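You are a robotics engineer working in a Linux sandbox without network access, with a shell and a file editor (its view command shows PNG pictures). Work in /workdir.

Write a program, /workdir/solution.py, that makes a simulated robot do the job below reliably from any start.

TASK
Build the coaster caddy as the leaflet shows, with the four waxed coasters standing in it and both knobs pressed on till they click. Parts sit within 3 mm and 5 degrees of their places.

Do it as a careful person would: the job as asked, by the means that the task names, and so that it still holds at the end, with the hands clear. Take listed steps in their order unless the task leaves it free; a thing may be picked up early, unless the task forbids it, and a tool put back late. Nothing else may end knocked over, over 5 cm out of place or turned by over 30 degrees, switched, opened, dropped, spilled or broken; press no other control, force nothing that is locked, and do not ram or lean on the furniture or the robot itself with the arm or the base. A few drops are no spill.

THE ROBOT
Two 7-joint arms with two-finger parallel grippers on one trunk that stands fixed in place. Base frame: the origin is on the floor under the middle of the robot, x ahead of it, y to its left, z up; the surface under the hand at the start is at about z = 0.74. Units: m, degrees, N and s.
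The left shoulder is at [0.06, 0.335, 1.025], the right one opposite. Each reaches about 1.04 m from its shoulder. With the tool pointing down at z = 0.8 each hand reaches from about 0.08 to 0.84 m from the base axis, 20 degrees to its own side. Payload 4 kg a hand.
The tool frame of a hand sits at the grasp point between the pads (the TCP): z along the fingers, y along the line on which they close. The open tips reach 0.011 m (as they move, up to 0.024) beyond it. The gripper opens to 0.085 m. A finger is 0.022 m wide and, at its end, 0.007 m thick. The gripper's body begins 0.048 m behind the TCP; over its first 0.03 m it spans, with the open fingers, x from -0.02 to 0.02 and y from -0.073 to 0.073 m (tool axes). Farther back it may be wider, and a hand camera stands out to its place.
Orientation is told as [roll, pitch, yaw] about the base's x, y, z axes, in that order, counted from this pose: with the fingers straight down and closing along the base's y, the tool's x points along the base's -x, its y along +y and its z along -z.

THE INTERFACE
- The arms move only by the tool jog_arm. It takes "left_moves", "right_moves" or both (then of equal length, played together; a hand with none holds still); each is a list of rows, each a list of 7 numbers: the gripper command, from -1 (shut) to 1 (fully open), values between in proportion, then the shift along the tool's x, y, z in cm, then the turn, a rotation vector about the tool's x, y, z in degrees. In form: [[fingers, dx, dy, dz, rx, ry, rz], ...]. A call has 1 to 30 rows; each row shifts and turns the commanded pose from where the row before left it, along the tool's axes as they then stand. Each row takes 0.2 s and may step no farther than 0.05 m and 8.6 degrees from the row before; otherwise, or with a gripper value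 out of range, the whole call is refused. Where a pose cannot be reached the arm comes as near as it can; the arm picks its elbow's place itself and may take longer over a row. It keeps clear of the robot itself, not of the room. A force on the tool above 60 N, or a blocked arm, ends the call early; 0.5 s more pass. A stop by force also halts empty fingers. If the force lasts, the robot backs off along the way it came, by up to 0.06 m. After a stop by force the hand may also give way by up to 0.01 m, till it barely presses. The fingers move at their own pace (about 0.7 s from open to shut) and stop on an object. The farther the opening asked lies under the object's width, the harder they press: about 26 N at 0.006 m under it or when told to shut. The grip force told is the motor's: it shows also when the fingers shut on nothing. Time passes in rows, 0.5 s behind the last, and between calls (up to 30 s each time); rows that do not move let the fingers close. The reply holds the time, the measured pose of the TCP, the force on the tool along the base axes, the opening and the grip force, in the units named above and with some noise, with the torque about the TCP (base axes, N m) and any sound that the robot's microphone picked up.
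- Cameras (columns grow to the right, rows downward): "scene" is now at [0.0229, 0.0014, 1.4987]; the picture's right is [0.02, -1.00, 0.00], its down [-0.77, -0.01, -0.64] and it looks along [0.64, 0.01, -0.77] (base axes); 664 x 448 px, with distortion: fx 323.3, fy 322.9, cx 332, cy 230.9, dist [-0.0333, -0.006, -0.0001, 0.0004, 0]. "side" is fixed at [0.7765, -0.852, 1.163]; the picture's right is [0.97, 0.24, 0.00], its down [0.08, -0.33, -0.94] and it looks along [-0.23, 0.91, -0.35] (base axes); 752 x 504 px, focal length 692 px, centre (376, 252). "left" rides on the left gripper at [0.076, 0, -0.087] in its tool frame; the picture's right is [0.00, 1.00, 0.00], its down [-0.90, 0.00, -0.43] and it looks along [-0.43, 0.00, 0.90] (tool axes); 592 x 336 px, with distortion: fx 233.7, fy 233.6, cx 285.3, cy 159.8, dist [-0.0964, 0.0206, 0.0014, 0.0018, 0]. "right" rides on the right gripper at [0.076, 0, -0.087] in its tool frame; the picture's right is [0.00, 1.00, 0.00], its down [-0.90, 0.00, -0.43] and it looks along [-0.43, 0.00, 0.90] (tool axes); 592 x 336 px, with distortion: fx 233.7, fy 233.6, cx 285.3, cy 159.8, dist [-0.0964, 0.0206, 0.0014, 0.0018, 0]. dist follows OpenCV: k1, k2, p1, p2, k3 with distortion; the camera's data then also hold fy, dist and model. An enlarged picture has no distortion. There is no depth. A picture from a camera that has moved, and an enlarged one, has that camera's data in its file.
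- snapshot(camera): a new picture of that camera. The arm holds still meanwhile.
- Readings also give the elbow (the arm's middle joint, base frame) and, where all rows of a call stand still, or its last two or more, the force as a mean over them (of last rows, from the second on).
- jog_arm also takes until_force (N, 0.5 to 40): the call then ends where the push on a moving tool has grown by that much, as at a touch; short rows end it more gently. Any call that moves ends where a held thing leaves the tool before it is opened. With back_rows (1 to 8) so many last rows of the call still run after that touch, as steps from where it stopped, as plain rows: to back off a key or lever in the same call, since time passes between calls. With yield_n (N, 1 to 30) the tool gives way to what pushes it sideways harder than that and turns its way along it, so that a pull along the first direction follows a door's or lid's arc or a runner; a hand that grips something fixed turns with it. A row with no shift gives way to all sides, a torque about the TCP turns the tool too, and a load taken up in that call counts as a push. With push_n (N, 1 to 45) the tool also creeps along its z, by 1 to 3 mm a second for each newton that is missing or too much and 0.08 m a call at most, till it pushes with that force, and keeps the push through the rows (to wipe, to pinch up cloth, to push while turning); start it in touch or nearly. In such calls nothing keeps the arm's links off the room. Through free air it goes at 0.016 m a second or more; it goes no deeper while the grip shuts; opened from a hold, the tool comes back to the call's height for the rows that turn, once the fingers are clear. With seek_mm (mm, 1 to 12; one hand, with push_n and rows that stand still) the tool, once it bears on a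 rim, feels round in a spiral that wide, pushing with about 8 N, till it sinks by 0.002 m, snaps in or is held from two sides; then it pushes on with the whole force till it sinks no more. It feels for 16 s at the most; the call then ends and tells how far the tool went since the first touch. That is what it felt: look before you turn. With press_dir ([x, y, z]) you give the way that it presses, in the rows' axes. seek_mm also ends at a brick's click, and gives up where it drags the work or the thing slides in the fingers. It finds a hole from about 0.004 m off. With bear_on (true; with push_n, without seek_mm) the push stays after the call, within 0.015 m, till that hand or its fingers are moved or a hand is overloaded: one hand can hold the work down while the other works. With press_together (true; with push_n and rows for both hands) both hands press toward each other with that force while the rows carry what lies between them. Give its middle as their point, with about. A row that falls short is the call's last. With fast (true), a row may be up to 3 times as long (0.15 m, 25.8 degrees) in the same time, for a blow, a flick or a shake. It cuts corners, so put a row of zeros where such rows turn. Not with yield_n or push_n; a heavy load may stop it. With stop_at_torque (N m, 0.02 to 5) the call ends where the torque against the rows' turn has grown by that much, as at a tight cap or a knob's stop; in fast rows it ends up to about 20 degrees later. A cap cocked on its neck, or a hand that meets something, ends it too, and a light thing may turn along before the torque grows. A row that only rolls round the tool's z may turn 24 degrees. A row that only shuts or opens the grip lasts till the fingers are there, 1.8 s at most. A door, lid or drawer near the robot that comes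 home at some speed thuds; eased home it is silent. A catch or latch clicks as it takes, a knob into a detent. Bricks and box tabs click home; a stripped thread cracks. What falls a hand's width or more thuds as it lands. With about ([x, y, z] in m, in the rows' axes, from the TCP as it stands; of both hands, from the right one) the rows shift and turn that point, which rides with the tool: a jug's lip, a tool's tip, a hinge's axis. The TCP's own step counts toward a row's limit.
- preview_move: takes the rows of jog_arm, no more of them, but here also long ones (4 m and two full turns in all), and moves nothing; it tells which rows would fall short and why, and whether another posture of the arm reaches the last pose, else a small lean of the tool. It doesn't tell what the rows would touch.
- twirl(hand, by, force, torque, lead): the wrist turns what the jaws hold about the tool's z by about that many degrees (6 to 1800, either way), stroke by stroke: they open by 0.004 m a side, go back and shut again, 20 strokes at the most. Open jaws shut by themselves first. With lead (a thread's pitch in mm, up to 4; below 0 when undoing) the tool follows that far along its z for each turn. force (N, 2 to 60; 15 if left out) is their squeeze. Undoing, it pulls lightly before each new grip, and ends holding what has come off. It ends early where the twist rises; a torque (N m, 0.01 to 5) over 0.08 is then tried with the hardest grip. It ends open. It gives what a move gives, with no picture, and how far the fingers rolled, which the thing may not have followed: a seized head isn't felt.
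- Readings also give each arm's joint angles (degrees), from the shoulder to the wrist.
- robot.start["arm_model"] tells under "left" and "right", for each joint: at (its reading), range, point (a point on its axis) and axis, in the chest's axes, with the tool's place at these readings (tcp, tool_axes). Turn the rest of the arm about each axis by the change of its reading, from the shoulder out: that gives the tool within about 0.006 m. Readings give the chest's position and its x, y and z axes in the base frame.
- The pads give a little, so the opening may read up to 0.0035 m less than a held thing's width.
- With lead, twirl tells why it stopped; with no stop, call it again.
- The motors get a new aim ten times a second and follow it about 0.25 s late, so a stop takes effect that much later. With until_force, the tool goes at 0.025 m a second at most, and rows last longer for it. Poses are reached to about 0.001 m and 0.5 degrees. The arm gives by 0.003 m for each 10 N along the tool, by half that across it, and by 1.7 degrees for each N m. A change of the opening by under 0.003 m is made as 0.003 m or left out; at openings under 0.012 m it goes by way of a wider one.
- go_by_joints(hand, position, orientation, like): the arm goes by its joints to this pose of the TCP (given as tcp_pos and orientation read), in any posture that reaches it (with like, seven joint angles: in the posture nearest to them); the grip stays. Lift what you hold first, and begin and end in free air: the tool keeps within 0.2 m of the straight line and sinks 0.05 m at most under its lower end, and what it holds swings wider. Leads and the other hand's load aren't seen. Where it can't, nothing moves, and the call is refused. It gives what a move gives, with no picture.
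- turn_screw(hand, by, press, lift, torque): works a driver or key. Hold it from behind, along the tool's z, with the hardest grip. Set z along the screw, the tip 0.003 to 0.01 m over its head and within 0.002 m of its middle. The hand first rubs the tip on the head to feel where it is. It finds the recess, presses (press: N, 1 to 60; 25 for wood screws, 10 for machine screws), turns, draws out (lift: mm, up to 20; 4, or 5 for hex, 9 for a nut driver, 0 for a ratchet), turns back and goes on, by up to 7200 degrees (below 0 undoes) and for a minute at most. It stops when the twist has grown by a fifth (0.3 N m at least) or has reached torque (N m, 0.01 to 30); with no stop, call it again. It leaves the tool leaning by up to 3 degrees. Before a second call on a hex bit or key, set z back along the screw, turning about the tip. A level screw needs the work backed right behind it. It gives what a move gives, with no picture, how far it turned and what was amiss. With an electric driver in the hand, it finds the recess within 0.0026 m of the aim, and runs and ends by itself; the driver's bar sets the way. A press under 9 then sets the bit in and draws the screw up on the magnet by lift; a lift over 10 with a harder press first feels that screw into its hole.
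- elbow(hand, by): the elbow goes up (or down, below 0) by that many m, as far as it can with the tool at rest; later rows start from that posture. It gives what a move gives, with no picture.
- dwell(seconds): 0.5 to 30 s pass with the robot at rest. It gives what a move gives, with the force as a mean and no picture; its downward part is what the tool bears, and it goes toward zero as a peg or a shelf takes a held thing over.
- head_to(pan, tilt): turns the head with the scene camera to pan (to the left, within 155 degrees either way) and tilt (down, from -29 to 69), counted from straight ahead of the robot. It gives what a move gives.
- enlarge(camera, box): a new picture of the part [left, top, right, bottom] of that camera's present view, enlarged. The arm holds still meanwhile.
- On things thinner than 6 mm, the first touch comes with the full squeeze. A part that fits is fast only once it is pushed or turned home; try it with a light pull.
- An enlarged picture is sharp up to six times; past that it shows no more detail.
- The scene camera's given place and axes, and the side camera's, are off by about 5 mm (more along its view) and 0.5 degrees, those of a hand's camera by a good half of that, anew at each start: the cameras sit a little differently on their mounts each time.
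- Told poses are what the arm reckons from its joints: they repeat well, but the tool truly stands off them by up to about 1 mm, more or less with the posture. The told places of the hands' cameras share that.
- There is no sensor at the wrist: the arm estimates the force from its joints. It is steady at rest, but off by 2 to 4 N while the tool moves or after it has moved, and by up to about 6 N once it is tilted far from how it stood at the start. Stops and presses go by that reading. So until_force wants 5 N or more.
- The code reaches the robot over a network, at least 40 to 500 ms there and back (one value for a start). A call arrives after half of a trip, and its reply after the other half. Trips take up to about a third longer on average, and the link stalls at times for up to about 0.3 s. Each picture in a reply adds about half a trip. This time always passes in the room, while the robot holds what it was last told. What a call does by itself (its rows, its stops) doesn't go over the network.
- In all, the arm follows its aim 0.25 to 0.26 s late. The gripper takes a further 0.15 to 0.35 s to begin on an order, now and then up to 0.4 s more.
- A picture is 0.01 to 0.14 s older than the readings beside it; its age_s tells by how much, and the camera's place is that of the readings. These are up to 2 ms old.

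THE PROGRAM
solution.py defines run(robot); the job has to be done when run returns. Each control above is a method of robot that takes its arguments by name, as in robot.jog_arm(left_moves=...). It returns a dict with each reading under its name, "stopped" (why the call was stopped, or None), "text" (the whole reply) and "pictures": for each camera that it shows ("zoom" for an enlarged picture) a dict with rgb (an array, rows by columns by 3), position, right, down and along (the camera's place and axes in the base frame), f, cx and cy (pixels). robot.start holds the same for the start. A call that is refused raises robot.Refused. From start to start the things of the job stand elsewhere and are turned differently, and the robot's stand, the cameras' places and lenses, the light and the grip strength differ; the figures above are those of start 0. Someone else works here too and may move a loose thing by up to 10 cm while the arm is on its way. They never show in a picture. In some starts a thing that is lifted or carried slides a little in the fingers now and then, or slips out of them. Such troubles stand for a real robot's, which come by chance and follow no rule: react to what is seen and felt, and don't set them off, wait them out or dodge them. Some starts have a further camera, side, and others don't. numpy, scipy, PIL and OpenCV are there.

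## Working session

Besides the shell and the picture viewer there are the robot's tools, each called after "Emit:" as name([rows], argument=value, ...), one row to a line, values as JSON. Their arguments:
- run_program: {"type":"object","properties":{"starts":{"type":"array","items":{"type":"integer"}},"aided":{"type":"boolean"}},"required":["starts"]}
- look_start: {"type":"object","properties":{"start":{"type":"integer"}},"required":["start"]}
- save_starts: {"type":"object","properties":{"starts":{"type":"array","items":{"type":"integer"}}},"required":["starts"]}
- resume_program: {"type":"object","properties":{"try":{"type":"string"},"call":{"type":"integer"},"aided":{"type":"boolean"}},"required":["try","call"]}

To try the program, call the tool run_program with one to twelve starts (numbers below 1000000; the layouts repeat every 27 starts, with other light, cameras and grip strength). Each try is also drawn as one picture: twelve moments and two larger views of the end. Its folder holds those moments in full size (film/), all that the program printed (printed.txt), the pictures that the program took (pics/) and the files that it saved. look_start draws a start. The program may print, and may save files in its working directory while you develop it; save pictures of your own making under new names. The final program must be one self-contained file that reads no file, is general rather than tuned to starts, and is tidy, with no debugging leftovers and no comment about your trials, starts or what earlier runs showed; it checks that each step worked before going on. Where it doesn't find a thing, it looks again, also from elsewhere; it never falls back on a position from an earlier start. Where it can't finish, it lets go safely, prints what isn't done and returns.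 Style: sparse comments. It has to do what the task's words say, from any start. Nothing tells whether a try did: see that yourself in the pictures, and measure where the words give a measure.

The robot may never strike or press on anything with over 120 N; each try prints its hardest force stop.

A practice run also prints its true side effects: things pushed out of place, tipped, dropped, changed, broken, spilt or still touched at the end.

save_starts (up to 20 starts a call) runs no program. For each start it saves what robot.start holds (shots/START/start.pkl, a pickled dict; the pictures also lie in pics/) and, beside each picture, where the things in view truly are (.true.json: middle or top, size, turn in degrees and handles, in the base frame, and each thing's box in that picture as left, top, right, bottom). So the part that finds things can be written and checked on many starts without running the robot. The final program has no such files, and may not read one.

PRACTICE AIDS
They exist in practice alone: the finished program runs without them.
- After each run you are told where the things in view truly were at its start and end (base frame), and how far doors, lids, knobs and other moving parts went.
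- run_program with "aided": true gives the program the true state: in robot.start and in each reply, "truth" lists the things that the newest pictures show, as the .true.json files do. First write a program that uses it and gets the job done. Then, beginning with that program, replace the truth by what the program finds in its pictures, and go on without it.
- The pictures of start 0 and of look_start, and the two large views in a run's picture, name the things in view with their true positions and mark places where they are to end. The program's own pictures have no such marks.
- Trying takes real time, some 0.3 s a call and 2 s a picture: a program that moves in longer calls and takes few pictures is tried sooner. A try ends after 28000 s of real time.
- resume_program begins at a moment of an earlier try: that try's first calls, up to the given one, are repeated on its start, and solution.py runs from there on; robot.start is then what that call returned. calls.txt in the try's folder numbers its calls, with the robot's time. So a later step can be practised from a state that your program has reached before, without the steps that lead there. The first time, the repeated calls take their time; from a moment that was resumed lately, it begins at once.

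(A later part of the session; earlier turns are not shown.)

```bash
cd /workdir; ls -la . dev runs; cat dev/p1_geom.py
```

```text
.:
total 40
drwxr-xr-x  8 agent agent 4096 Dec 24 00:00 .
drwxr-xr-x 22 root  root  4096 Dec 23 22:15 ..
drwxr-xr-x  2 agent agent 4096 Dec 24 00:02 dev
drwxr-xr-x  2 agent agent 4096 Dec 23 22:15 pics
drwxr-xr-x  9 agent agent 4096 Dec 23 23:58 runs
drwxr-xr-x 29 agent agent 4096 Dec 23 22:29 shots
-rw-r--r--  1 agent agent 3949 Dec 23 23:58 solution.py
drwxr-xr-x  3 agent agent 4096 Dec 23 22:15 start0
drwxr-xr-x  2 agent agent 4096 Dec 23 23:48 tmp

dev:
total 52
drwxr-xr-x 2 agent agent  4096 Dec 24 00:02 .
drwxr-xr-x 8 agent agent  4096 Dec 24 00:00 ..
-rw-r--r-- 1 agent agent    97 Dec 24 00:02 h.py
-rw-r--r-- 1 agent agent  1144 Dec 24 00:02 lib.py
-rw-r--r-- 1 agent agent  2979 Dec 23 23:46 mini.py
-rw-r--r-- 1 agent agent   633 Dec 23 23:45 mont.py
-rw-r--r-- 1 agent agent 10914 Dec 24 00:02 p1_geom.py
-rw-r--r-- 1 agent agent 10856 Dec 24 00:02 p2_vision.py
-rw-r--r-- 1 agent agent  1621 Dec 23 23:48 rect.py

runs:
total 36
drwxr-xr-x 9 agent agent 4096 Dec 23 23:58 .
drwxr-xr-x 8 agent agent 4096 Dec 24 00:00 ..
drwxr-xr-x 3 agent agent 4096 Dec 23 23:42 003_start1
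drwxr-xr-x 4 agent agent 4096 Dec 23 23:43 004_start1
drwxr-xr-x 4 agent agent 4096 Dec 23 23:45 005_start1
drwxr-xr-x 4 agent agent 4096 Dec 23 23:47 006_start1
drwxr-xr-x 4 agent agent 4096 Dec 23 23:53 007_start1
drwxr-xr-x 4 agent agent 4096 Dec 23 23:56 008_start1
drwxr-xr-x 4 agent agent 4096 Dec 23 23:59 009_start1
"""Builds the coaster caddy: end pieces, rails, coasters, handle bar, knobs.

Parts are found by fitting their edges to pictures. Lengths are in m and angles in
degrees; only the drawings of the kit and of the hand are in mm.
"""
from dataclasses import dataclass, field
from functools import lru_cache
from itertools import product

import cv2
import numpy as np
from scipy.spatial import ConvexHull
from scipy.spatial.transform import Rotation

MM = 1e-3
TABLE = 0.74
DOWN = np.diag([-1.0, 1.0, -1.0, 1.0])
UP = np.array([0.0, 0.0, 1.0])


class Trouble(Exception):
    """A step didn't work."""


# ---------------------------------------------------------------- poses

def pose(p=(0, 0, 0), yaw=0.0, pitch=0.0, roll=0.0):
    T = np.eye(4)
    T[:3, :3] = Rotation.from_euler("xyz", [roll, pitch, yaw], degrees=True).as_matrix()
    T[:3, 3] = p
    return T


def twist(v):
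    """The pose for a shift (m) and a rotation vector (radians)."""
    T = np.eye(4)
    T[:3, :3] = Rotation.from_rotvec(v[3:]).as_matrix()
    T[:3, 3] = v[:3]
    return T


def untwist(T):
    return np.r_[T[:3, 3], Rotation.from_matrix(T[:3, :3]).as_rotvec()]


def inverse(T):
    return np.linalg.inv(T)


def apply(T, points):
    return np.asarray(points, float) @ T[:3, :3].T + T[:3, 3]


def shifted(T, by):
    T = T.copy()
    T[:3, 3] += by
    return T


def heading(T):
    return np.degrees(np.arctan2(-T[0, 1], T[1, 1]))


def wrap(angle):
    return (angle + 180) % 360 - 180


def norm(v):
    return np.linalg.norm(v, axis=-1)


def unit(v):
    return v / np.maximum(norm(v), 1e-12)[..., None]


def gap(A, B):
    """Distance and angle between two poses."""
    v = untwist(inverse(A) @ B)
    return norm(v[:3]), np.degrees(norm(v[3:]))


# ---------------------------------------------------------------- shapes

EDGE = np.dtype([("at", float, 3), ("along", float, 3), ("n1", float, 3), ("n2", float, 3),
                 ("bevel", float), ("smooth", bool), ("share", float)])


class Solid:
    """A convex body: its planes, and points along its edges."""

    def __init__(self, planes, wire):
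        self.planes, self.wire = planes, wire
        self.centre = (wire.min(0) + wire.max(0)) / 2
        self.radius = norm(wire - self.centre).max()

    @classmethod
    def around(cls, corners):
        points = np.asarray(corners, float) * MM
        hull = ConvexHull(points)
        wire = [points[hull.vertices]]
        for a, b, _, _ in hull_edges(hull):
            wire.append(np.linspace(a, b, int(norm(b - a) / 0.006) + 2)[1:-1])
        return cls(np.unique(hull.equations.round(7), axis=0), np.vstack(wire))

    def moved(self, T):
        normals = self.planes[:, :3] @ T[:3, :3].T
        return Solid(np.c_[normals, self.planes[:, 3] - normals @ T[:3, 3]], apply(T, self.wire))

    def distance(self, points):
        return (points @ self.planes[:, :3].T + self.planes[:, 3]).max(1)

    def hides(self, points, eye):
        near = points @ self.planes[:, :3].T + self.planes[:, 3]
        far = self.planes[:, :3] @ eye + self.planes[:, 3]
        with np.errstate(divide="ignore", invalid="ignore"):
            cross = near / (near - far)
        enter = np.where(near > 0, np.where(far < 0, cross, 2.0), 0.0).max(1)
        leave = np.where((near <= 0) & (far > 0), cross, 1.0).min(1)
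        return enter < leave


def hull_edges(hull):
    for i, face in enumerate(hull.simplices):
        for k, j in enumerate(hull.neighbors[i]):
            n1, n2 = hull.equations[i, :3], hull.equations[j, :3]
            if j > i and n1 @ n2 < 0.99999:
                a, b = hull.points[np.delete(face, k)]
                yield a, b, n1, n2


def edge(a, b, n1, n2, bevel=0.0, smooth=False):
    length = norm(b - a)
    count = max(1, int(length / 0.004))
    marks = np.zeros(count, EDGE)
    marks["at"] = a + np.outer((np.arange(count) + 0.5) / count, b - a)
    marks["along"], marks["n1"], marks["n2"] = (b - a) / length, n1, n2
    marks["bevel"], marks["smooth"] = bevel * MM, smooth
    marks["share"] = min(1.0, length / 0.004) / np.sqrt(count)
    return marks


class Shape:
    """Solids, which hide and obstruct, and marks along the edges that show in pictures."""

    def __init__(self, solids=(), marks=()):
        self.solids = list(solids)
        self.marks = np.concatenate([np.zeros(0, EDGE), *marks])

    def __add__(self, other):
        return Shape(self.solids + other.solids, [self.marks, other.marks])

    def moved(self, T):
        marks = self.marks.copy()
        marks["at"] = apply(T, marks["at"])
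        for name in ("along", "n1", "n2"):
            marks[name] = marks[name] @ T[:3, :3].T
        return Shape([s.moved(T) for s in self.solids], [marks])

    def points(self):
        return np.vstack([s.wire for s in self.solids])


def lift_outline(outline, level, axis):
    return np.insert(np.asarray(outline, float), axis, level, axis=1)


def slab(outline, lo, hi, axis=2):
    corners = np.vstack([lift_outline(outline, lo, axis), lift_outline(outline, hi, axis)])
    return Shape([Solid.around(corners)])


def rims(outline, lo, hi, axis=2, bevel=0.6, hole=False):
    """The edges of an anticlockwise outline drawn out from lo to hi, or the mouth of a hole."""
    flat = np.asarray(outline, float)
    run = unit(np.roll(flat, -1, 0) - flat)
    out = lift_outline(run[:, ::-1] * [1, -1], 0, axis) * (-1 if hole else 1)
    low, high = (lift_outline(flat, level, axis) * MM for level in (lo, hi))
    cap, marks = np.eye(3)[axis], []
    for i in range(len(flat)):
        marks.append(edge(high[i], high[(i + 1) % len(flat)], cap, out[i], bevel))
        if hole:
            continue
        marks.append(edge(low[i], low[(i + 1) % len(flat)], -cap, out[i], bevel))
        if run[i - 1, 0] * run[i, 1] > run[i - 1, 1] * run[i, 0]:
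            marks.append(edge(low[i], high[i], out[i - 1], out[i], smooth=out[i - 1] @ out[i] > 0.8))
    return Shape(marks=marks)


def prism(outline, lo, hi, axis=2, bevel=0.6):
    return slab(outline, lo, hi, axis) + rims(outline, lo, hi, axis, bevel)


def rectangle(x0, x1, y0, y1):
    return [(x0, y0), (x1, y0), (x1, y1), (x0, y1)]


def circle(radius, x=0.0, sides=16):
    turn = np.arange(sides) * 2 * np.pi / sides
    return np.c_[x + radius * np.cos(turn), radius * np.sin(turn)]


def rounded(half_x, half_y, radius):
    return [(sx * (half_x - radius) + radius * np.cos(a), sy * (half_y - radius) + radius * np.sin(a))
            for k, (sx, sy) in enumerate([(1, 1), (-1, 1), (-1, -1), (1, -1)])
            for a in np.radians(90 * k + np.array([0, 30, 60, 90]))]


def mirrored(half):
    return half + [(-x, z) for x, z in reversed(half)]


def lathe(profile):
    corners = np.vstack([lift_outline(circle(r), z, 2) for r, z in profile])
    marks = [edge(*e, smooth=True) for e in hull_edges(ConvexHull(corners * MM))]
    return Shape([Solid.around(corners)], marks)


def total(shapes):
    return sum(shapes, Shape())


def clearance(one, other, limit=0.03):
    """The least distance between two shapes, told only up to the limit."""
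    if not one.solids or not other.solids:
        return limit
    centres = [np.array([s.centre for s in shape.solids]) for shape in (one, other)]
    radii = [np.array([s.radius for s in shape.solids]) for shape in (one, other)]
    bound = norm(centres[0][:, None] - centres[1]) - radii[0][:, None] - radii[1]
    for i, j in zip(*np.nonzero(bound < limit)):
        a, b = one.solids[i], other.solids[j]
        if b.distance(a.centre[None])[0] - a.radius < limit:
            limit = min(limit, a.distance(b.wire).min(), b.distance(a.wire).min())
    return limit


# ---------------------------------------------------------------- the kit
# Each part has x along its length, y through its gripped width and z up.

def draw_base():
    pockets = [rectangle(x - 8, x + 8, -48.1, 48.1) for x in (-39, -13, 13, 39)]
    pockets += [rectangle(x - 6.4, x + 6.4, -25.4, 25.4) for x in (-66, 66)]
    return prism(rounded(86, 68, 5), -20, 0) + total(rims(p, 0, 0, bevel=1.1, hole=True) for p in pockets)


def draw_end():
    side = [(25, -13.5), (25, 0), (67, 0), (67, 36), (60.5, 36), (60.5, 24), (49.5, 24), (49.5, 36),
            (43.5, 42), (15, 112), (15, 132)]
    pieces = [rectangle(-25, 25, -13.5, 0), rectangle(-67, 67, 0, 24), rectangle(60.5, 67, 24, 36),
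              rectangle(-67, -60.5, 24, 36), mirrored(side[6:9]), mirrored(side[8:10]), mirrored(side[9:])]
    peg = lathe([(4.5, 132), (4.5, 153), (3.5, 154)])
    return total(slab(p, -6, 6, 1) for p in pieces) + rims(mirrored(side), -6, 6, 1) + peg


def draw_rail():
    side = [(59.5, 0), (59.5, 8), (72.5, 8), (72.5, 0), (84, 0), (84, 22)]
    return slab(rectangle(-84, 84, 0, 22), -5, 5, 1) + rims(mirrored(side), -5, 5, 1)


def draw_coaster():
    wood = prism(rectangle(-47.5, 47.5, 0, 95), -7.5, 4.5, 1, 0.8)
    cork = prism(rectangle(-46.5, 46.5, 1, 94), 4.5, 7.5, 1, 0.0)
    shape = wood + cork
    return Shape(shape.solids, [shape.marks[abs(shape.marks["at"][:, 1] - 0.0045) > 1e-6]])


def draw_bar():
    holes = [rims(circle(5, x, 12), 12, 12, bevel=0.8, hole=True) for x in (-66, 66)]
    return prism(rounded(82, 13, 8), 0, 12) + total(holes)


SHAPES = {"base": draw_base(), "end piece": draw_end(), "rail": draw_rail(), "coaster": draw_coaster(),
          "handle bar": draw_bar(), "knob": lathe([(10, 0), (10, 16), (8, 20), (4, 22)]),
          "rack": prism(rounded(57, 89, 5), -20, 0), "stand": prism(rounded(57, 51, 5), -20, 0)}


@lru_cache(maxsize=None)
def draw_hand(opening):
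    """The gripper, its camera and the wrist in the tool frame, at an opening in whole mm."""
    y = opening / 2
    z = np.sqrt(57 ** 2 - (y - 5) ** 2) - 57
    pivot = np.array([57 + opening * 0.12, -66 - opening * 0.2])
    outlines = [(11, rectangle(y, y + 6.5, z - 13.5, z + 24)),
                (7.5, [(y, z - 20), (y + 13, z - 20), (y + 13, z + 12), (y + 11, z + 17.5), (y, z + 17.5)]),
                (13.5, [(y + 1, z - 17), (y + 15, z - 16), (y + 31, z - 22), (y + 28, z - 33), (y + 1, z - 30)]),
                (19.5, [(y + 1, z - 24), (y + 13, z - 24), (19, -84), (7, -84)]),
                (17, [(y + 20, z - 30), (y + 31, z - 24), pivot + (7, 0), pivot + (0, -7), (35, -82), (33, -60)])]
    parts = [slab(np.array(o, float) * [side, 1], -half, half, 0) for side in (1, -1) for half, o in outlines]
    camera = [(65, -93), (87, -83), (98, -106), (77, -116)]
    parts += [slab(mirrored([(19, -49), (42, -80), (38, -102)]), -17, 17, 0),
              slab(circle(39, sides=8), -160, -100), slab(circle(48, sides=8), -330, -160),
              slab(rectangle(-55, -30, -14, 14), -121, -83), slab(rectangle(20, 82, -46, 46), -185, -150),
              slab(camera, -14, 14, 1), slab([(38, -120), (75, -103), (77, -112), (38, -129)], -6, 6, 1)]
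    return total(parts)


def hand_shape(opening):
    return draw_hand(int(round(opening / MM)))
```

```bash
cd /workdir; cat dev/p2_vision.py; cat dev/lib.py dev/h.py dev/mini.py
```

```text
# ---------------------------------------------------------------- pictures

class Picture:
    def __init__(self, data):
        self.data = data
        self.told = np.eye(4)
        axes = np.array([data["right"], data["down"], data["along"]]).T
        self.told[:3, :3] = Rotation.from_matrix(axes).as_matrix()
        self.told[:3, 3] = data["position"]
        self.T = self.told
        self.hand = Shape()
        self.focal = np.array([data["f"], data.get("fy") or data["f"]])
        self.middle = np.array([data["cx"], data["cy"]]) - 0.5
        self.lens = np.zeros(5) if data.get("dist") is None else np.asarray(data["dist"], float)
        rgb = np.asarray(data["rgb"], np.float32)
        self.size = np.array(rgb.shape[1::-1])
        self.log = np.log(cv2.GaussianBlur(rgb, (0, 0), 0.7) + 8)
        r, g, b = cv2.split(self.log)
        self.tones = cv2.merge([g, 2.0 * (r - g), g - b])

    @property
    def eye(self):
        return self.T[:3, 3]

    def project(self, points):
        v = (points - self.eye) @ self.T[:3, :3]
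        depth = np.maximum(v[..., 2], 1e-3)
        x, y = v[..., 0] / depth, v[..., 1] / depth
        k1, k2, p1, p2, k3 = self.lens
        r = np.minimum(x * x + y * y, 2.5)
        gain = 1 + r * (k1 + r * (k2 + r * k3))
        bent = [x * gain + 2 * p1 * x * y + p2 * (r + 2 * x * x), y * gain + p1 * (r + 2 * y * y) + 2 * p2 * x * y]
        return np.stack(bent, -1) * self.focal + self.middle

    def onto(self, pixels, height):
        """Where the rays through these pixels meet a level plane."""
        bent = ((np.asarray(pixels, float) - self.middle) / self.focal).reshape(-1, 1, 2)
        flat = cv2.undistortPoints(bent, np.eye(3), self.lens).reshape(-1, 2)
        rays = np.c_[flat, np.ones(len(flat))] @ self.T[:3, :3].T
        return self.eye + rays * ((height - self.eye[2]) / np.minimum(rays[:, 2:], -1e-3))

    def inside(self, pixels, margin=3):
        return ((pixels >= margin) & (pixels <= self.size - 1 - margin)).all(-1)

    def pixel_size(self, point):
        return (point - self.eye) @ self.T[:3, 2] / self.focal[0]

    def hidden(self, points, screens):
        hidden = np.zeros(len(points), bool)
        for solid in self.hand.solids + screens.solids:
            hidden |= solid.hides(points, self.eye)
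        return hidden

    def visible(self, shape, screens):
        """The marks of a placed shape that this camera sees, moved onto their bevels."""
        m = shape.marks
        view = self.eye - m["at"]
        f1, f2 = (m["n1"] * view).sum(1), (m["n2"] * view).sum(1)
        outline = f1 * f2 < 0
        keep = outline | ((f1 > 0) & (f2 > 0) & ~m["smooth"])
        keep &= self.inside(self.project(m["at"])) & (abs((unit(view) * m["along"]).sum(1)) < 0.97)
        m, f1, f2, outline = m[keep], f1[keep], f2[keep], outline[keep]
        blocked = self.hidden(m["at"] + (m["n1"] + m["n2"]) * 0.0004, screens + shape)
        back = np.where(outline, np.where((f1 > 0) == (f1 + f2 > 0), 1.0, 0.0), 0.5)[:, None]
        m["at"] -= m["bevel"][:, None] * (back * m["n1"] + (1 - back) * m["n2"])
        return m[~blocked]

    def normals(self, marks):
        """The marks' pixels, and the directions along and across their edges there."""
        pixels = self.project(marks["at"])
        along = (self.project(marks["at"] + marks["along"] * MM) - pixels)
        return pixels, along, unit(along)[:, ::-1] * [1, -1]

    def edges_near(self, marks, reach):
        """Offsets (pixels) and strengths of the tone changes across each mark."""
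        pixels, along, across = self.normals(marks)
        offsets = np.arange(-reach - 1.5, reach + 1.6, 0.5)
        line = pixels[:, None] + offsets[:, None] * across[:, None]
        tones = sum(sample(self.tones, line + k * along[:, None]) for k in (-1.0, -0.5, 0.0, 0.5, 1.0)) / 5
        slope = norm(tones[:, 2:] - tones[:, :-2])
        left, mid, right = slope[:, :-2], slope[:, 1:-1], slope[:, 2:]
        peak = (mid > left) & (mid >= right)
        exact = offsets[2:-2] + 0.25 * (left - right) / np.minimum(left - 2 * mid + right, -1e-9)
        return across, np.where(peak, exact, 0.0), np.where(peak, mid, 0.0)

    def edge_map(self, blur):
        """How clearly an edge of each of eight directions runs near each pixel."""
        gx, gy = (cv2.Sobel(self.tones, cv2.CV_32F, *d, scale=0.125) for d in ((1, 0), (0, 1)))
        xx, xy, yy = (gx * gx).sum(2), (gx * gy).sum(2), (gy * gy).sum(2)
        energy = xx + yy + 1e-9
        clear = energy / (energy + 0.035 ** 2)
        size = 2 * int(round(blur / 2)) + 1
        disc = cv2.getStructuringElement(cv2.MORPH_ELLIPSE, (size, size))
        layers = []
        for a in np.arange(8) * np.pi / 8:
            match = (xx * np.cos(a) ** 2 + 2 * xy * np.cos(a) * np.sin(a) + yy * np.sin(a) ** 2) / energy
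            layers.append(cv2.GaussianBlur(cv2.dilate((clear * match ** 4).astype(np.float32), disc), (0, 0), blur / 2))
        return np.array(layers)


def sample(image, pixels):
    pixels = pixels.astype(np.float32)
    return cv2.remap(image, pixels[..., 0], pixels[..., 1], cv2.INTER_LINEAR, borderMode=cv2.BORDER_REPLICATE)


# ---------------------------------------------------------------- fitting

def spread(x, y, z, roll, pitch, yaw):
    """Standard deviations of a pose along its own axes, from mm and degrees."""
    return np.maximum(np.r_[np.array([x, y, z]) * MM, np.radians([roll, pitch, yaw])], 1e-6)


@dataclass
class Guess:
    """A shape at a pose that a fit may change by about its spread."""
    shape: Shape
    T: np.ndarray
    spread: np.ndarray
    change: np.ndarray = field(default_factory=lambda: np.zeros(6))
    error: np.ndarray = None
    support: float = 0.0
    seen: int = 0

    def placed(self):
        return self.shape.moved(self.T)

    def step(self, by):
        self.T = self.T @ twist(by)
        self.change = self.change + by


def levers(T, points, slopes):
    """Pixel offsets per twist of the frame T, for points that ride with it."""
    return np.c_[slopes @ T[:3, :3], np.cross(points - T[:3, 3], slopes) @ T[:3, :3]]


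def fit(pictures, guesses, screens=Shape(), reach=0.004, mount=None):
    """Moves the guesses till their edges lie on the pictures' edges.

    With a mount (a guess of the camera's pose on its hand) that is fitted too, and
    each picture may be a little off its told place.
    """
    slack = [Guess(Shape(), np.eye(4), spread(0.3, 0.3, 0.3, 0.03, 0.03, 0.03)) for _ in pictures] if mount else []
    unknowns = guesses + ([mount] if mount else []) + slack
    prior = np.concatenate([u.spread for u in unknowns]) ** -2.0
    for window in [reach * 0.55 ** k for k in range(9) if reach * 0.55 ** k > 0.001] + [0.001, 0.0008]:
        rows, offsets, weights, noises, hits = [], [], [], [], [[] for _ in guesses]
        placed = [g.placed() for g in guesses]
        for k, picture in enumerate(pictures):
            if mount:
                picture.T = picture.told @ mount.T @ slack[k].T
            for i, guess in enumerate(guesses):
                marks = picture.visible(placed[i], total(placed[:i] + placed[i + 1:]) + screens)
                if not len(marks):
                    continue
                size = picture.pixel_size(marks["at"])
                width = np.maximum(window / size, 1.2)
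                across, found, strength = picture.edges_near(marks, min(np.ceil(2 * np.median(width)), 40))
                merit = np.sqrt(strength) * np.exp(-0.5 * (found / width[:, None]) ** 2)
                best = np.arange(len(marks)), merit.argmax(1)
                found, strength = found[best], strength[best]
                here = picture.project(marks["at"])
                slopes = np.stack([((picture.project(marks["at"] + d) - here) * across).sum(1) / 1e-4
                                   for d in np.eye(3) * 1e-4], 1)
                J = np.zeros((len(marks), len(prior)))
                J[:, 6 * i:6 * i + 6] = levers(guess.T, marks["at"], slopes)
                if mount:
                    for n in (len(guesses), len(guesses) + 1 + k):
                        J[:, 6 * n:6 * n + 6] = -levers(picture.T, marks["at"], slopes)
                noise = np.hypot(0.25, 0.00025 / size)
                clear = strength ** 2 / (strength ** 2 + 0.03 ** 2)
                rows.append(J), offsets.append(found), weights.append(clear * marks["share"] / noise ** 2)
                noises.append(np.maximum(noise, width / 3))
                hits[i].append((strength > 0.02) & (abs(found) < 2.5 * noise))
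        for guess, hit in zip(guesses, hits):
            hit = np.concatenate(hit) if hit else np.zeros(0)
            guess.seen, guess.support = len(hit), hit.sum() / max(len(hit), 1)
        if not rows:
            break
        J, found, weight, noise = (np.concatenate(a) for a in (rows, offsets, weights, noises))
        change, move = np.concatenate([u.change for u in unknowns]), np.zeros(len(prior))
        for soft in (3.0, 2.0, 1.5, 1.5):
            w = weight / (1 + ((found - J @ move) / (soft * noise)) ** 2) ** 2
            information = J.T @ (J * w[:, None]) + np.diag(prior)
            move = np.linalg.solve(information, J.T @ (w * found) - prior * change)
        errors = np.sqrt(np.diag(np.linalg.inv(information)))
        for n, unknown in enumerate(unknowns):
            unknown.step(move[6 * n:6 * n + 6])
            unknown.error = errors[6 * n:6 * n + 6]
    if mount:
        for picture in pictures:
            picture.T = picture.told @ mount.T
    return slack


def search(picture, shape, T, span, turn, screens=Shape(), step=0.002):
    """The level shift (up to span) and turn of a pose that best lays the shape on edges."""
    layers = picture.edge_map(max(1.5, step / picture.pixel_size(T[:3, 3])))
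    line = np.arange(-int(span / step), int(span / step) + 1) * step
    shifts = np.array([(x, y, 0.0) for x in line for y in line if np.hypot(x, y) <= span])
    angle = np.degrees(1.5 * step / max(norm(shape.marks["at"][:, :2]).max(), step))
    best = (0.0, T)
    for yaw in np.arange(-int(turn / angle), int(turn / angle) + 1) * angle:
        turned = T @ pose(yaw=yaw)
        marks = picture.visible(shape.moved(turned), screens)
        if len(marks) < 6:
            continue
        marks = marks[::1 + len(marks) // 160]
        across = picture.normals(marks)[2]
        layer = np.round(np.arctan2(across[:, 1], across[:, 0]) * 8 / np.pi).astype(int) % 8
        pixels = picture.project(marks["at"] + shifts[:, None]).round().astype(int)
        x, y = np.clip(pixels, 0, picture.size - 1).transpose(2, 0, 1)
        scores = (layers[layer, y, x] * picture.inside(pixels)) @ marks["share"] / marks["share"].sum()
        if scores.max() > best[0]:
            best = (scores.max(), shifted(turned, shifts[scores.argmax()]))
    return best
import os,sys,pickle,json,time,glob
_d=os.path.dirname(os.path.abspath(__file__))
for _f in sorted(glob.glob(_d+'/p[0-9]_*.py')): exec(compile(open(_f).read(),_f,'exec'))
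np.set_printoptions(precision=2,suppress=True,linewidth=200)
def draw(pic,shapes,screens=None,k=2,cols=((0,255,255),(255,0,255),(255,255,0))):
    im=cv2.resize(np.ascontiguousarray(pic.data['rgb']),None,fx=k,fy=k,interpolation=cv2.INTER_CUBIC)
    for i,s in enumerate(shapes):
        m=pic.visible(s,total(shapes[:i]+shapes[i+1:])+(screens or Shape()))
        if len(m):
            for u in pic.project(m['at']): cv2.circle(im,tuple(int(round(v*16)) for v in (u+.5)*k-.5),14,cols[i%len(cols)],-1,cv2.LINE_AA,4)
    return im
def save(name,ims,cols=2):
    h=max(i.shape[0] for i in ims); w=max(i.shape[1] for i in ims)
    W=np.zeros((h*((len(ims)+cols-1)//cols),w*cols,3),np.uint8)
    for n,i in enumerate(ims): W[(n//cols)*h:(n//cols)*h+i.shape[0],(n%cols)*w:(n%cols)*w+i.shape[1]]=i
    cv2.imwrite(name,W[...,::-1])
def tcp(r,h):
    ro,pi,ya=r[h+'_orientation']; return pose(r[h+'_tcp_pos'],ya,pi,ro)@DOWN
def show(v): return np.r_[v[:3]*1000,np.degrees(v[3:])]
exec(open('/workdir/dev/lib.py').read().replace('os.path.abspath(__file__)','"/workdir/dev/x"'))
import numpy as np, pickle
from scipy.spatial.transform import Rotation as Rot
DOWN=np.diag([-1.,1.,-1.])
def Rz(a): return Rot.from_euler('z',a,degrees=True).as_matrix()
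def Ry(a): return Rot.from_euler('y',a,degrees=True).as_matrix()
def Rx(a): return Rot.from_euler('x',a,degrees=True).as_matrix()
def tool(yaw,lean=0): return Rz(yaw)@Ry(-lean)@DOWN
class M:
    def __init__(s,robot):
        s.r=robot; s.last=robot.start; s.g={'left':1,'right':1}; s.log=[]
    def pose(s,h):
        return np.array(s.last[h+'_tcp_pos']), Rot.from_euler('xyz',s.last[h+'_orientation'],degrees=True).as_matrix()@DOWN
    def rows(s,h,p,R,step=.03,turn=7):
        p0,R0=s.pose(h); rv=Rot.from_matrix(R0.T@R).as_rotvec()
        n=int(max(1,np.ceil(np.linalg.norm(p-p0)/step),np.ceil(np.degrees(np.linalg.norm(rv))/turn)))
        out=[]
        for i in range(n):
            Ri=R0@Rot.from_rotvec(rv*i/n).as_matrix()
            out.append([s.g[h],*(Ri.T@(p-p0)/n*100),*np.degrees(rv/n)])
        return [[float(v) for v in r] for r in out]
    def go(s,h,p,R,step=.03,**k):
        rows=s.rows(h,np.array(p,float),R,step)
        for i in range(0,len(rows),30):
            s.last=s.r.jog_arm(**{h+'_moves':rows[i:i+30]},**k)
        q,Q=s.pose(h)
        print('go',h,np.round(p,4),'err',np.round((q-p)*1000,1),round(np.degrees(Rot.from_matrix(Q.T@R).magnitude()),2),s.last['stopped'],s.last[h+'_joint angles'],s.last[h+'_force'],list(s.last.get('pictures',{})))
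    def grip(s,h,w):
        s.g[h]=float(np.clip(w/0.085*2-1,-1,1))
        s.last=s.r.jog_arm(**{h+'_moves':[[s.g[h],0,0,0,0,0,0]]*2})
        print('grip',w,s.last[h+'_gripper_width'],s.last[h+'_grip_force'])
    def snap(s,c,box=None,tag=''):
        r=s.r.snapshot(camera=c) if box is None else s.r.enlarge(camera=c,box=box)
        p=r['pictures'][c if box is None else 'zoom']
        s.log.append((tag,c,p,{k:v for k,v in s.last.items() if k!='pictures'}))
        return r
    def save(s): pickle.dump(s.log,open('log.pkl','wb'))
    def view(s,h,tgt,yaw,lean,d,tag,up=0.15):
        R=tool(yaw,lean)
        along=R@np.array([-.43,0,.903]); down=R@np.array([-.903,0,-.43])
        ray=along-up*down; ray/=np.linalg.norm(ray)
        cam=np.array(tgt)-d*ray
        p=cam-R@np.array([.076,0,-.087])
        s.go(h,p,R); s.last=s.r.dwell(seconds=.5)
    def zoom(s,c,tgt,rad,tag=''):
        if c in('left','right'):
            p,R=s.pose(c); P=s.r.start['pictures'][c]
            pos=p+R@np.array([.076,0,-.087]); A=np.array([R@[0,1,0],R@[-.903,0,-.43],R@[-.43,0,.903]])
        else:
            P=s.r.start['pictures'][c]; pos=P['position']; A=np.array([P['right'],P['down'],P['along']])
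        v=A@(np.array(tgt)-pos); u=np.array([P['cx'],P['cy']])+P['f']*v[:2]/v[2]; r=P['f']*rad/v[2]
        H,W=P['rgb'].shape[:2]
        box=[int(max(0,u[0]-r*W/H)),int(max(0,u[1]-r)),int(min(W,u[0]+r*W/H)),int(min(H,u[1]+r))]
        try: return s.snap(c,box,tag)
        except s.r.Refused as e: print('refused',e,box)
```

View /workdir/start0/pics/000_scene.png

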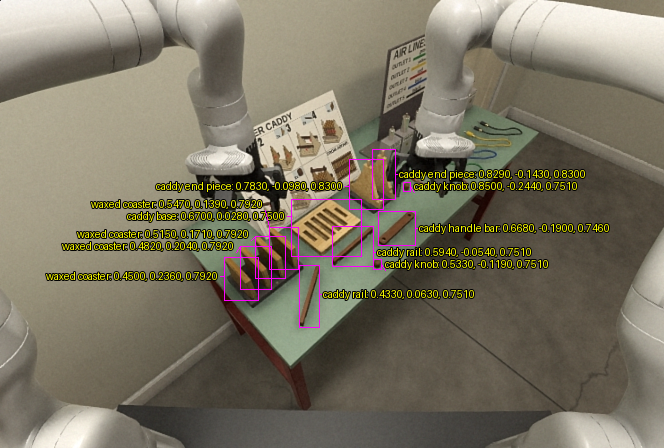

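View /workdir/start0/pics/000_side.png

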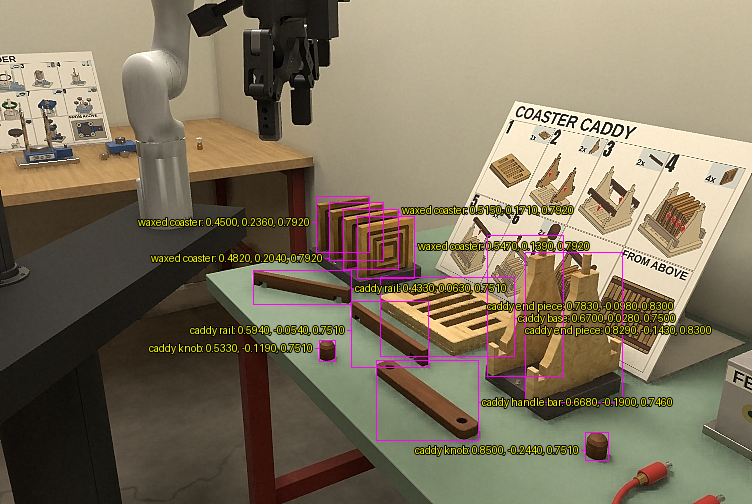

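```bash
cd /workdir; ls shots/1 shots/1/pics; python3 -c "
import json
d=json.load(open('shots/1/pics/000_scene.true.json'))
print(json.dumps(d)[:5000])
"; cat solution.py
```

```text
shots/1:
pics
start.pkl

shots/1/pics:
000_left.json
000_left.png
000_left.true.json
000_right.json
000_right.png
000_right.true.json
000_scene.json
000_scene.png
000_scene.true.json
000_side.json
000_side.png
000_side.true.json
{"time_s": 0.0, "things": [{"name": "caddy base", "centre": [0.477, -0.079, 0.75], "size": [0.172, 0.136, 0.02], "yaw": 97.0, "tilt": 0, "foot_top_z": [0.74, 0.76], "box": [315, 199, 387, 254]}, {"name": "waxed coaster", "centre": [0.485, 0.249, 0.792], "size": [0.095, 0.095, 0.015], "yaw": 0.0, "tilt": 90, "foot_top_z": [0.745, 0.84], "box": [215, 196, 234, 244]}, {"name": "waxed coaster", "centre": [0.485, 0.203, 0.792], "size": [0.095, 0.095, 0.015], "yaw": 0.0, "tilt": 90, "foot_top_z": [0.745, 0.84], "box": [234, 195, 250, 243]}, {"name": "waxed coaster", "centre": [0.485, 0.157, 0.792], "size": [0.095, 0.095, 0.015], "yaw": 0.0, "tilt": 90, "foot_top_z": [0.745, 0.84], "box": [253, 194, 267, 242]}, {"name": "waxed coaster", "centre": [0.485, 0.111, 0.792], "size": [0.095, 0.095, 0.015], "yaw": 0.0, "tilt": 90, "foot_top_z": [0.745, 0.84], "box": [272, 193, 283, 241]}, {"name": "caddy end piece", "centre": [0.485, -0.223, 0.83], "size": [0.012, 0.134, 0.168], "yaw": -90.0, "tilt": 0, "foot_top_z": [0.746, 0.914], "box": [395, 180, 415, 239]}, {"name": "caddy rail", "centre": [0.315, 0.171, 0.751], "size": [0.168, 0.01, 0.022], "yaw": -84.0, "tilt": 0, "foot_top_z": [0.74, 0.762], "box": [219, 277, 289, 295]}, {"name": "caddy end piece", "centre": [0.485, -0.287, 0.83], "size": [0.012, 0.134, 0.168], "yaw": -90.0, "tilt": 0, "foot_top_z": [0.746, 0.914], "box":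 [417, 179, 442, 237]}, {"name": "caddy rail", "centre": [0.38, 0.125, 0.751], "size": [0.168, 0.01, 0.022], "yaw": 97.0, "tilt": 0, "foot_top_z": [0.74, 0.762], "box": [240, 253, 307, 270]}, {"name": "caddy handle bar", "centre": [0.321, -0.085, 0.746], "size": [0.164, 0.026, 0.012], "yaw": 62.0, "tilt": 0, "foot_top_z": [0.74, 0.752], "box": [327, 262, 389, 294]}, {"name": "caddy knob", "centre": [0.499, -0.403, 0.751], "size": [0.02, 0.02, 0.022], "yaw": 93.0, "tilt": 0, "foot_top_z": [0.74, 0.762], "box": [458, 207, 467, 216]}, {"name": "caddy knob", "centre": [0.383, -0.26, 0.751], "size": [0.02, 0.02, 0.022], "yaw": 174.0, "tilt": 0, "foot_top_z": [0.74, 0.762], "box": [416, 246, 425, 256]}, {"name": "red hose plug", "centre": [0.445, -0.428, 0.747], "size": [0.015, 0.015, 0.048], "yaw": -90.0, "tilt": 90, "foot_top_z": [0.74, 0.755], "box": [472, 220, 480, 236]}, {"name": "coaster caddy leaflet", "centre": [0.687, -0.013, 0.873], "size": [0.42, 0.193, 0.265], "yaw": -93.0, "tilt": 0, "foot_top_z": [0.74, 1.005], "box": [235, 83, 403, 196]}, {"name": "red hose plug", "centre": [0.445, -0.482, 0.747], "size": [0.015, 0.015, 0.048], "yaw": -90.0, "tilt": 90, "foot_top_z": [0.74, 0.755], "box": [491, 219, 500, 234]}, {"name": "red trainer hose", "centre": [0.353, -0.493, 0.744], "corners": [[0.291, -0.525, 0.743], [0.312, -0.553, 0.743], [0.422, -0.482, 0.747], [0.422, -0.428, 0.747]], "top_z": 0.747, "box": [477, 234, 539, 280]}]}
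import numpy as np, pickle
from scipy.spatial.transform import Rotation as Rot
DOWN=np.diag([-1.,1.,-1.])
def Rz(a): return Rot.from_euler('z',a,degrees=True).as_matrix()
def Ry(a): return Rot.from_euler('y',a,degrees=True).as_matrix()
def Rx(a): return Rot.from_euler('x',a,degrees=True).as_matrix()
def tool(yaw,lean=0): return Rz(yaw)@Ry(-lean)@DOWN
class M:
    def __init__(s,robot):
        s.r=robot; s.last=robot.start; s.g={'left':1,'right':1}; s.log=[]
    def pose(s,h):
        return np.array(s.last[h+'_tcp_pos']), Rot.from_euler('xyz',s.last[h+'_orientation'],degrees=True).as_matrix()@DOWN
    def rows(s,h,p,R,step=.03,turn=7):
        p0,R0=s.pose(h); rv=Rot.from_matrix(R0.T@R).as_rotvec()
        n=int(max(1,np.ceil(np.linalg.norm(p-p0)/step),np.ceil(np.degrees(np.linalg.norm(rv))/turn)))
        out=[]
        for i in range(n):
            Ri=R0@Rot.from_rotvec(rv*i/n).as_matrix()
            out.append([s.g[h],*(Ri.T@(p-p0)/n*100),*np.degrees(rv/n)])
        return [[float(v) for v in r] for r in out]
    def go(s,h,p,R,step=.03,**k):
        rows=s.rows(h,np.array(p,float),R,step)
        for i in range(0,len(rows),30):
            s.last=s.r.jog_arm(**{h+'_moves':rows[i:i+30]},**k)
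        q,Q=s.pose(h)
        print('go',h,np.round(p,4),'err',np.round((q-p)*1000,1),round(np.degrees(Rot.from_matrix(Q.T@R).magnitude()),2),s.last['stopped'],s.last[h+'_joint angles'],s.last[h+'_force'],list(s.last.get('pictures',{})))
    def grip(s,h,w):
        s.g[h]=float(np.clip(w/0.085*2-1,-1,1))
        s.last=s.r.jog_arm(**{h+'_moves':[[s.g[h],0,0,0,0,0,0]]*2})
        print('grip',w,s.last[h+'_gripper_width'],s.last[h+'_grip_force'])
    def snap(s,c,box=None,tag=''):
        r=s.r.snapshot(camera=c) if box is None else s.r.enlarge(camera=c,box=box)
        p=r['pictures'][c if box is None else 'zoom']
        s.log.append((tag,c,p,{k:v for k,v in s.last.items() if k!='pictures'}))
        return r
    def save(s): pickle.dump(s.log,open('log.pkl','wb'))
    def view(s,h,tgt,yaw,lean,d,tag,up=0.15):
        R=tool(yaw,lean)
        along=R@np.array([-.43,0,.903]); down=R@np.array([-.903,0,-.43])
        ray=along-up*down; ray/=np.linalg.norm(ray)
        cam=np.array(tgt)-d*ray
        p=cam-R@np.array([.076,0,-.087])
        s.go(h,p,R); s.last=s.r.dwell(seconds=.5)
    def zoom(s,c,tgt,rad,tag=''):
        if c in('left','right'):
            p,R=s.pose(c); P=s.r.start['pictures'][c]
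            pos=p+R@np.array([.076,0,-.087]); A=np.array([R@[0,1,0],R@[-.903,0,-.43],R@[-.43,0,.903]])
        else:
            P=s.r.start['pictures'][c]; pos=P['position']; A=np.array([P['right'],P['down'],P['along']])
        v=A@(np.array(tgt)-pos); u=np.array([P['cx'],P['cy']])+P['f']*v[:2]/v[2]; r=P['f']*rad/v[2]
        H,W=P['rgb'].shape[:2]
        box=[int(max(0,u[0]-r*W/H)),int(max(0,u[1]-r)),int(min(W,u[0]+r*W/H)),int(min(H,u[1]+r))]
        try: return s.snap(c,box,tag)
        except s.r.Refused as e: print('refused',e,box)
def run(robot):
    m=M(robot)
    m.go('left',[.25,.6,1.05],tool(50))
    m.go('right',[.40,-.1,1.05],tool(0))
    c=np.array([.485,.111,.84])
    m.view('right',c,0,-17,.22,'c'); m.snap('right',None,'rack'); m.zoom('right',c+[-.035,0,0],.028,'ctop'); m.zoom('right',c,.06,'ctop')
    m.go('right',[.40,.111,1.0],tool(0,30)); m.go('right',[.42,.111,.88],tool(0,30)); m.zoom('right',c+[-.0475,0,-.02],.025,'cedge'); m.zoom('right',c+[-.0475,0,-.05],.05,'cedge')
    m.go('right',[.40,.111,1.05],tool(0,0))
    c=np.array([.485,-.255,.76]); m.view('right',c,0,-10,.33,'c'); m.zoom('right',c,.085,'stand')
    c=np.array([.383,-.26,.751]); m.go('right',[.3,-.26,1.0],tool(0,30));m.go('right',[.3,-.26,.8],tool(0,35)); m.zoom('right',c,.02,'knob')
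    m.go('right',[.3,-.26,1.0],tool(0,0)); m.go('right',[.27,.15,1.0],tool(6,0)); m.go('right',[.30,.171,.85],tool(6,30));m.zoom('right',[.315,.171,.751],.055,'rail'); m.zoom('right',[.308,.237,.751],.02,'rail')
    m.save()
```

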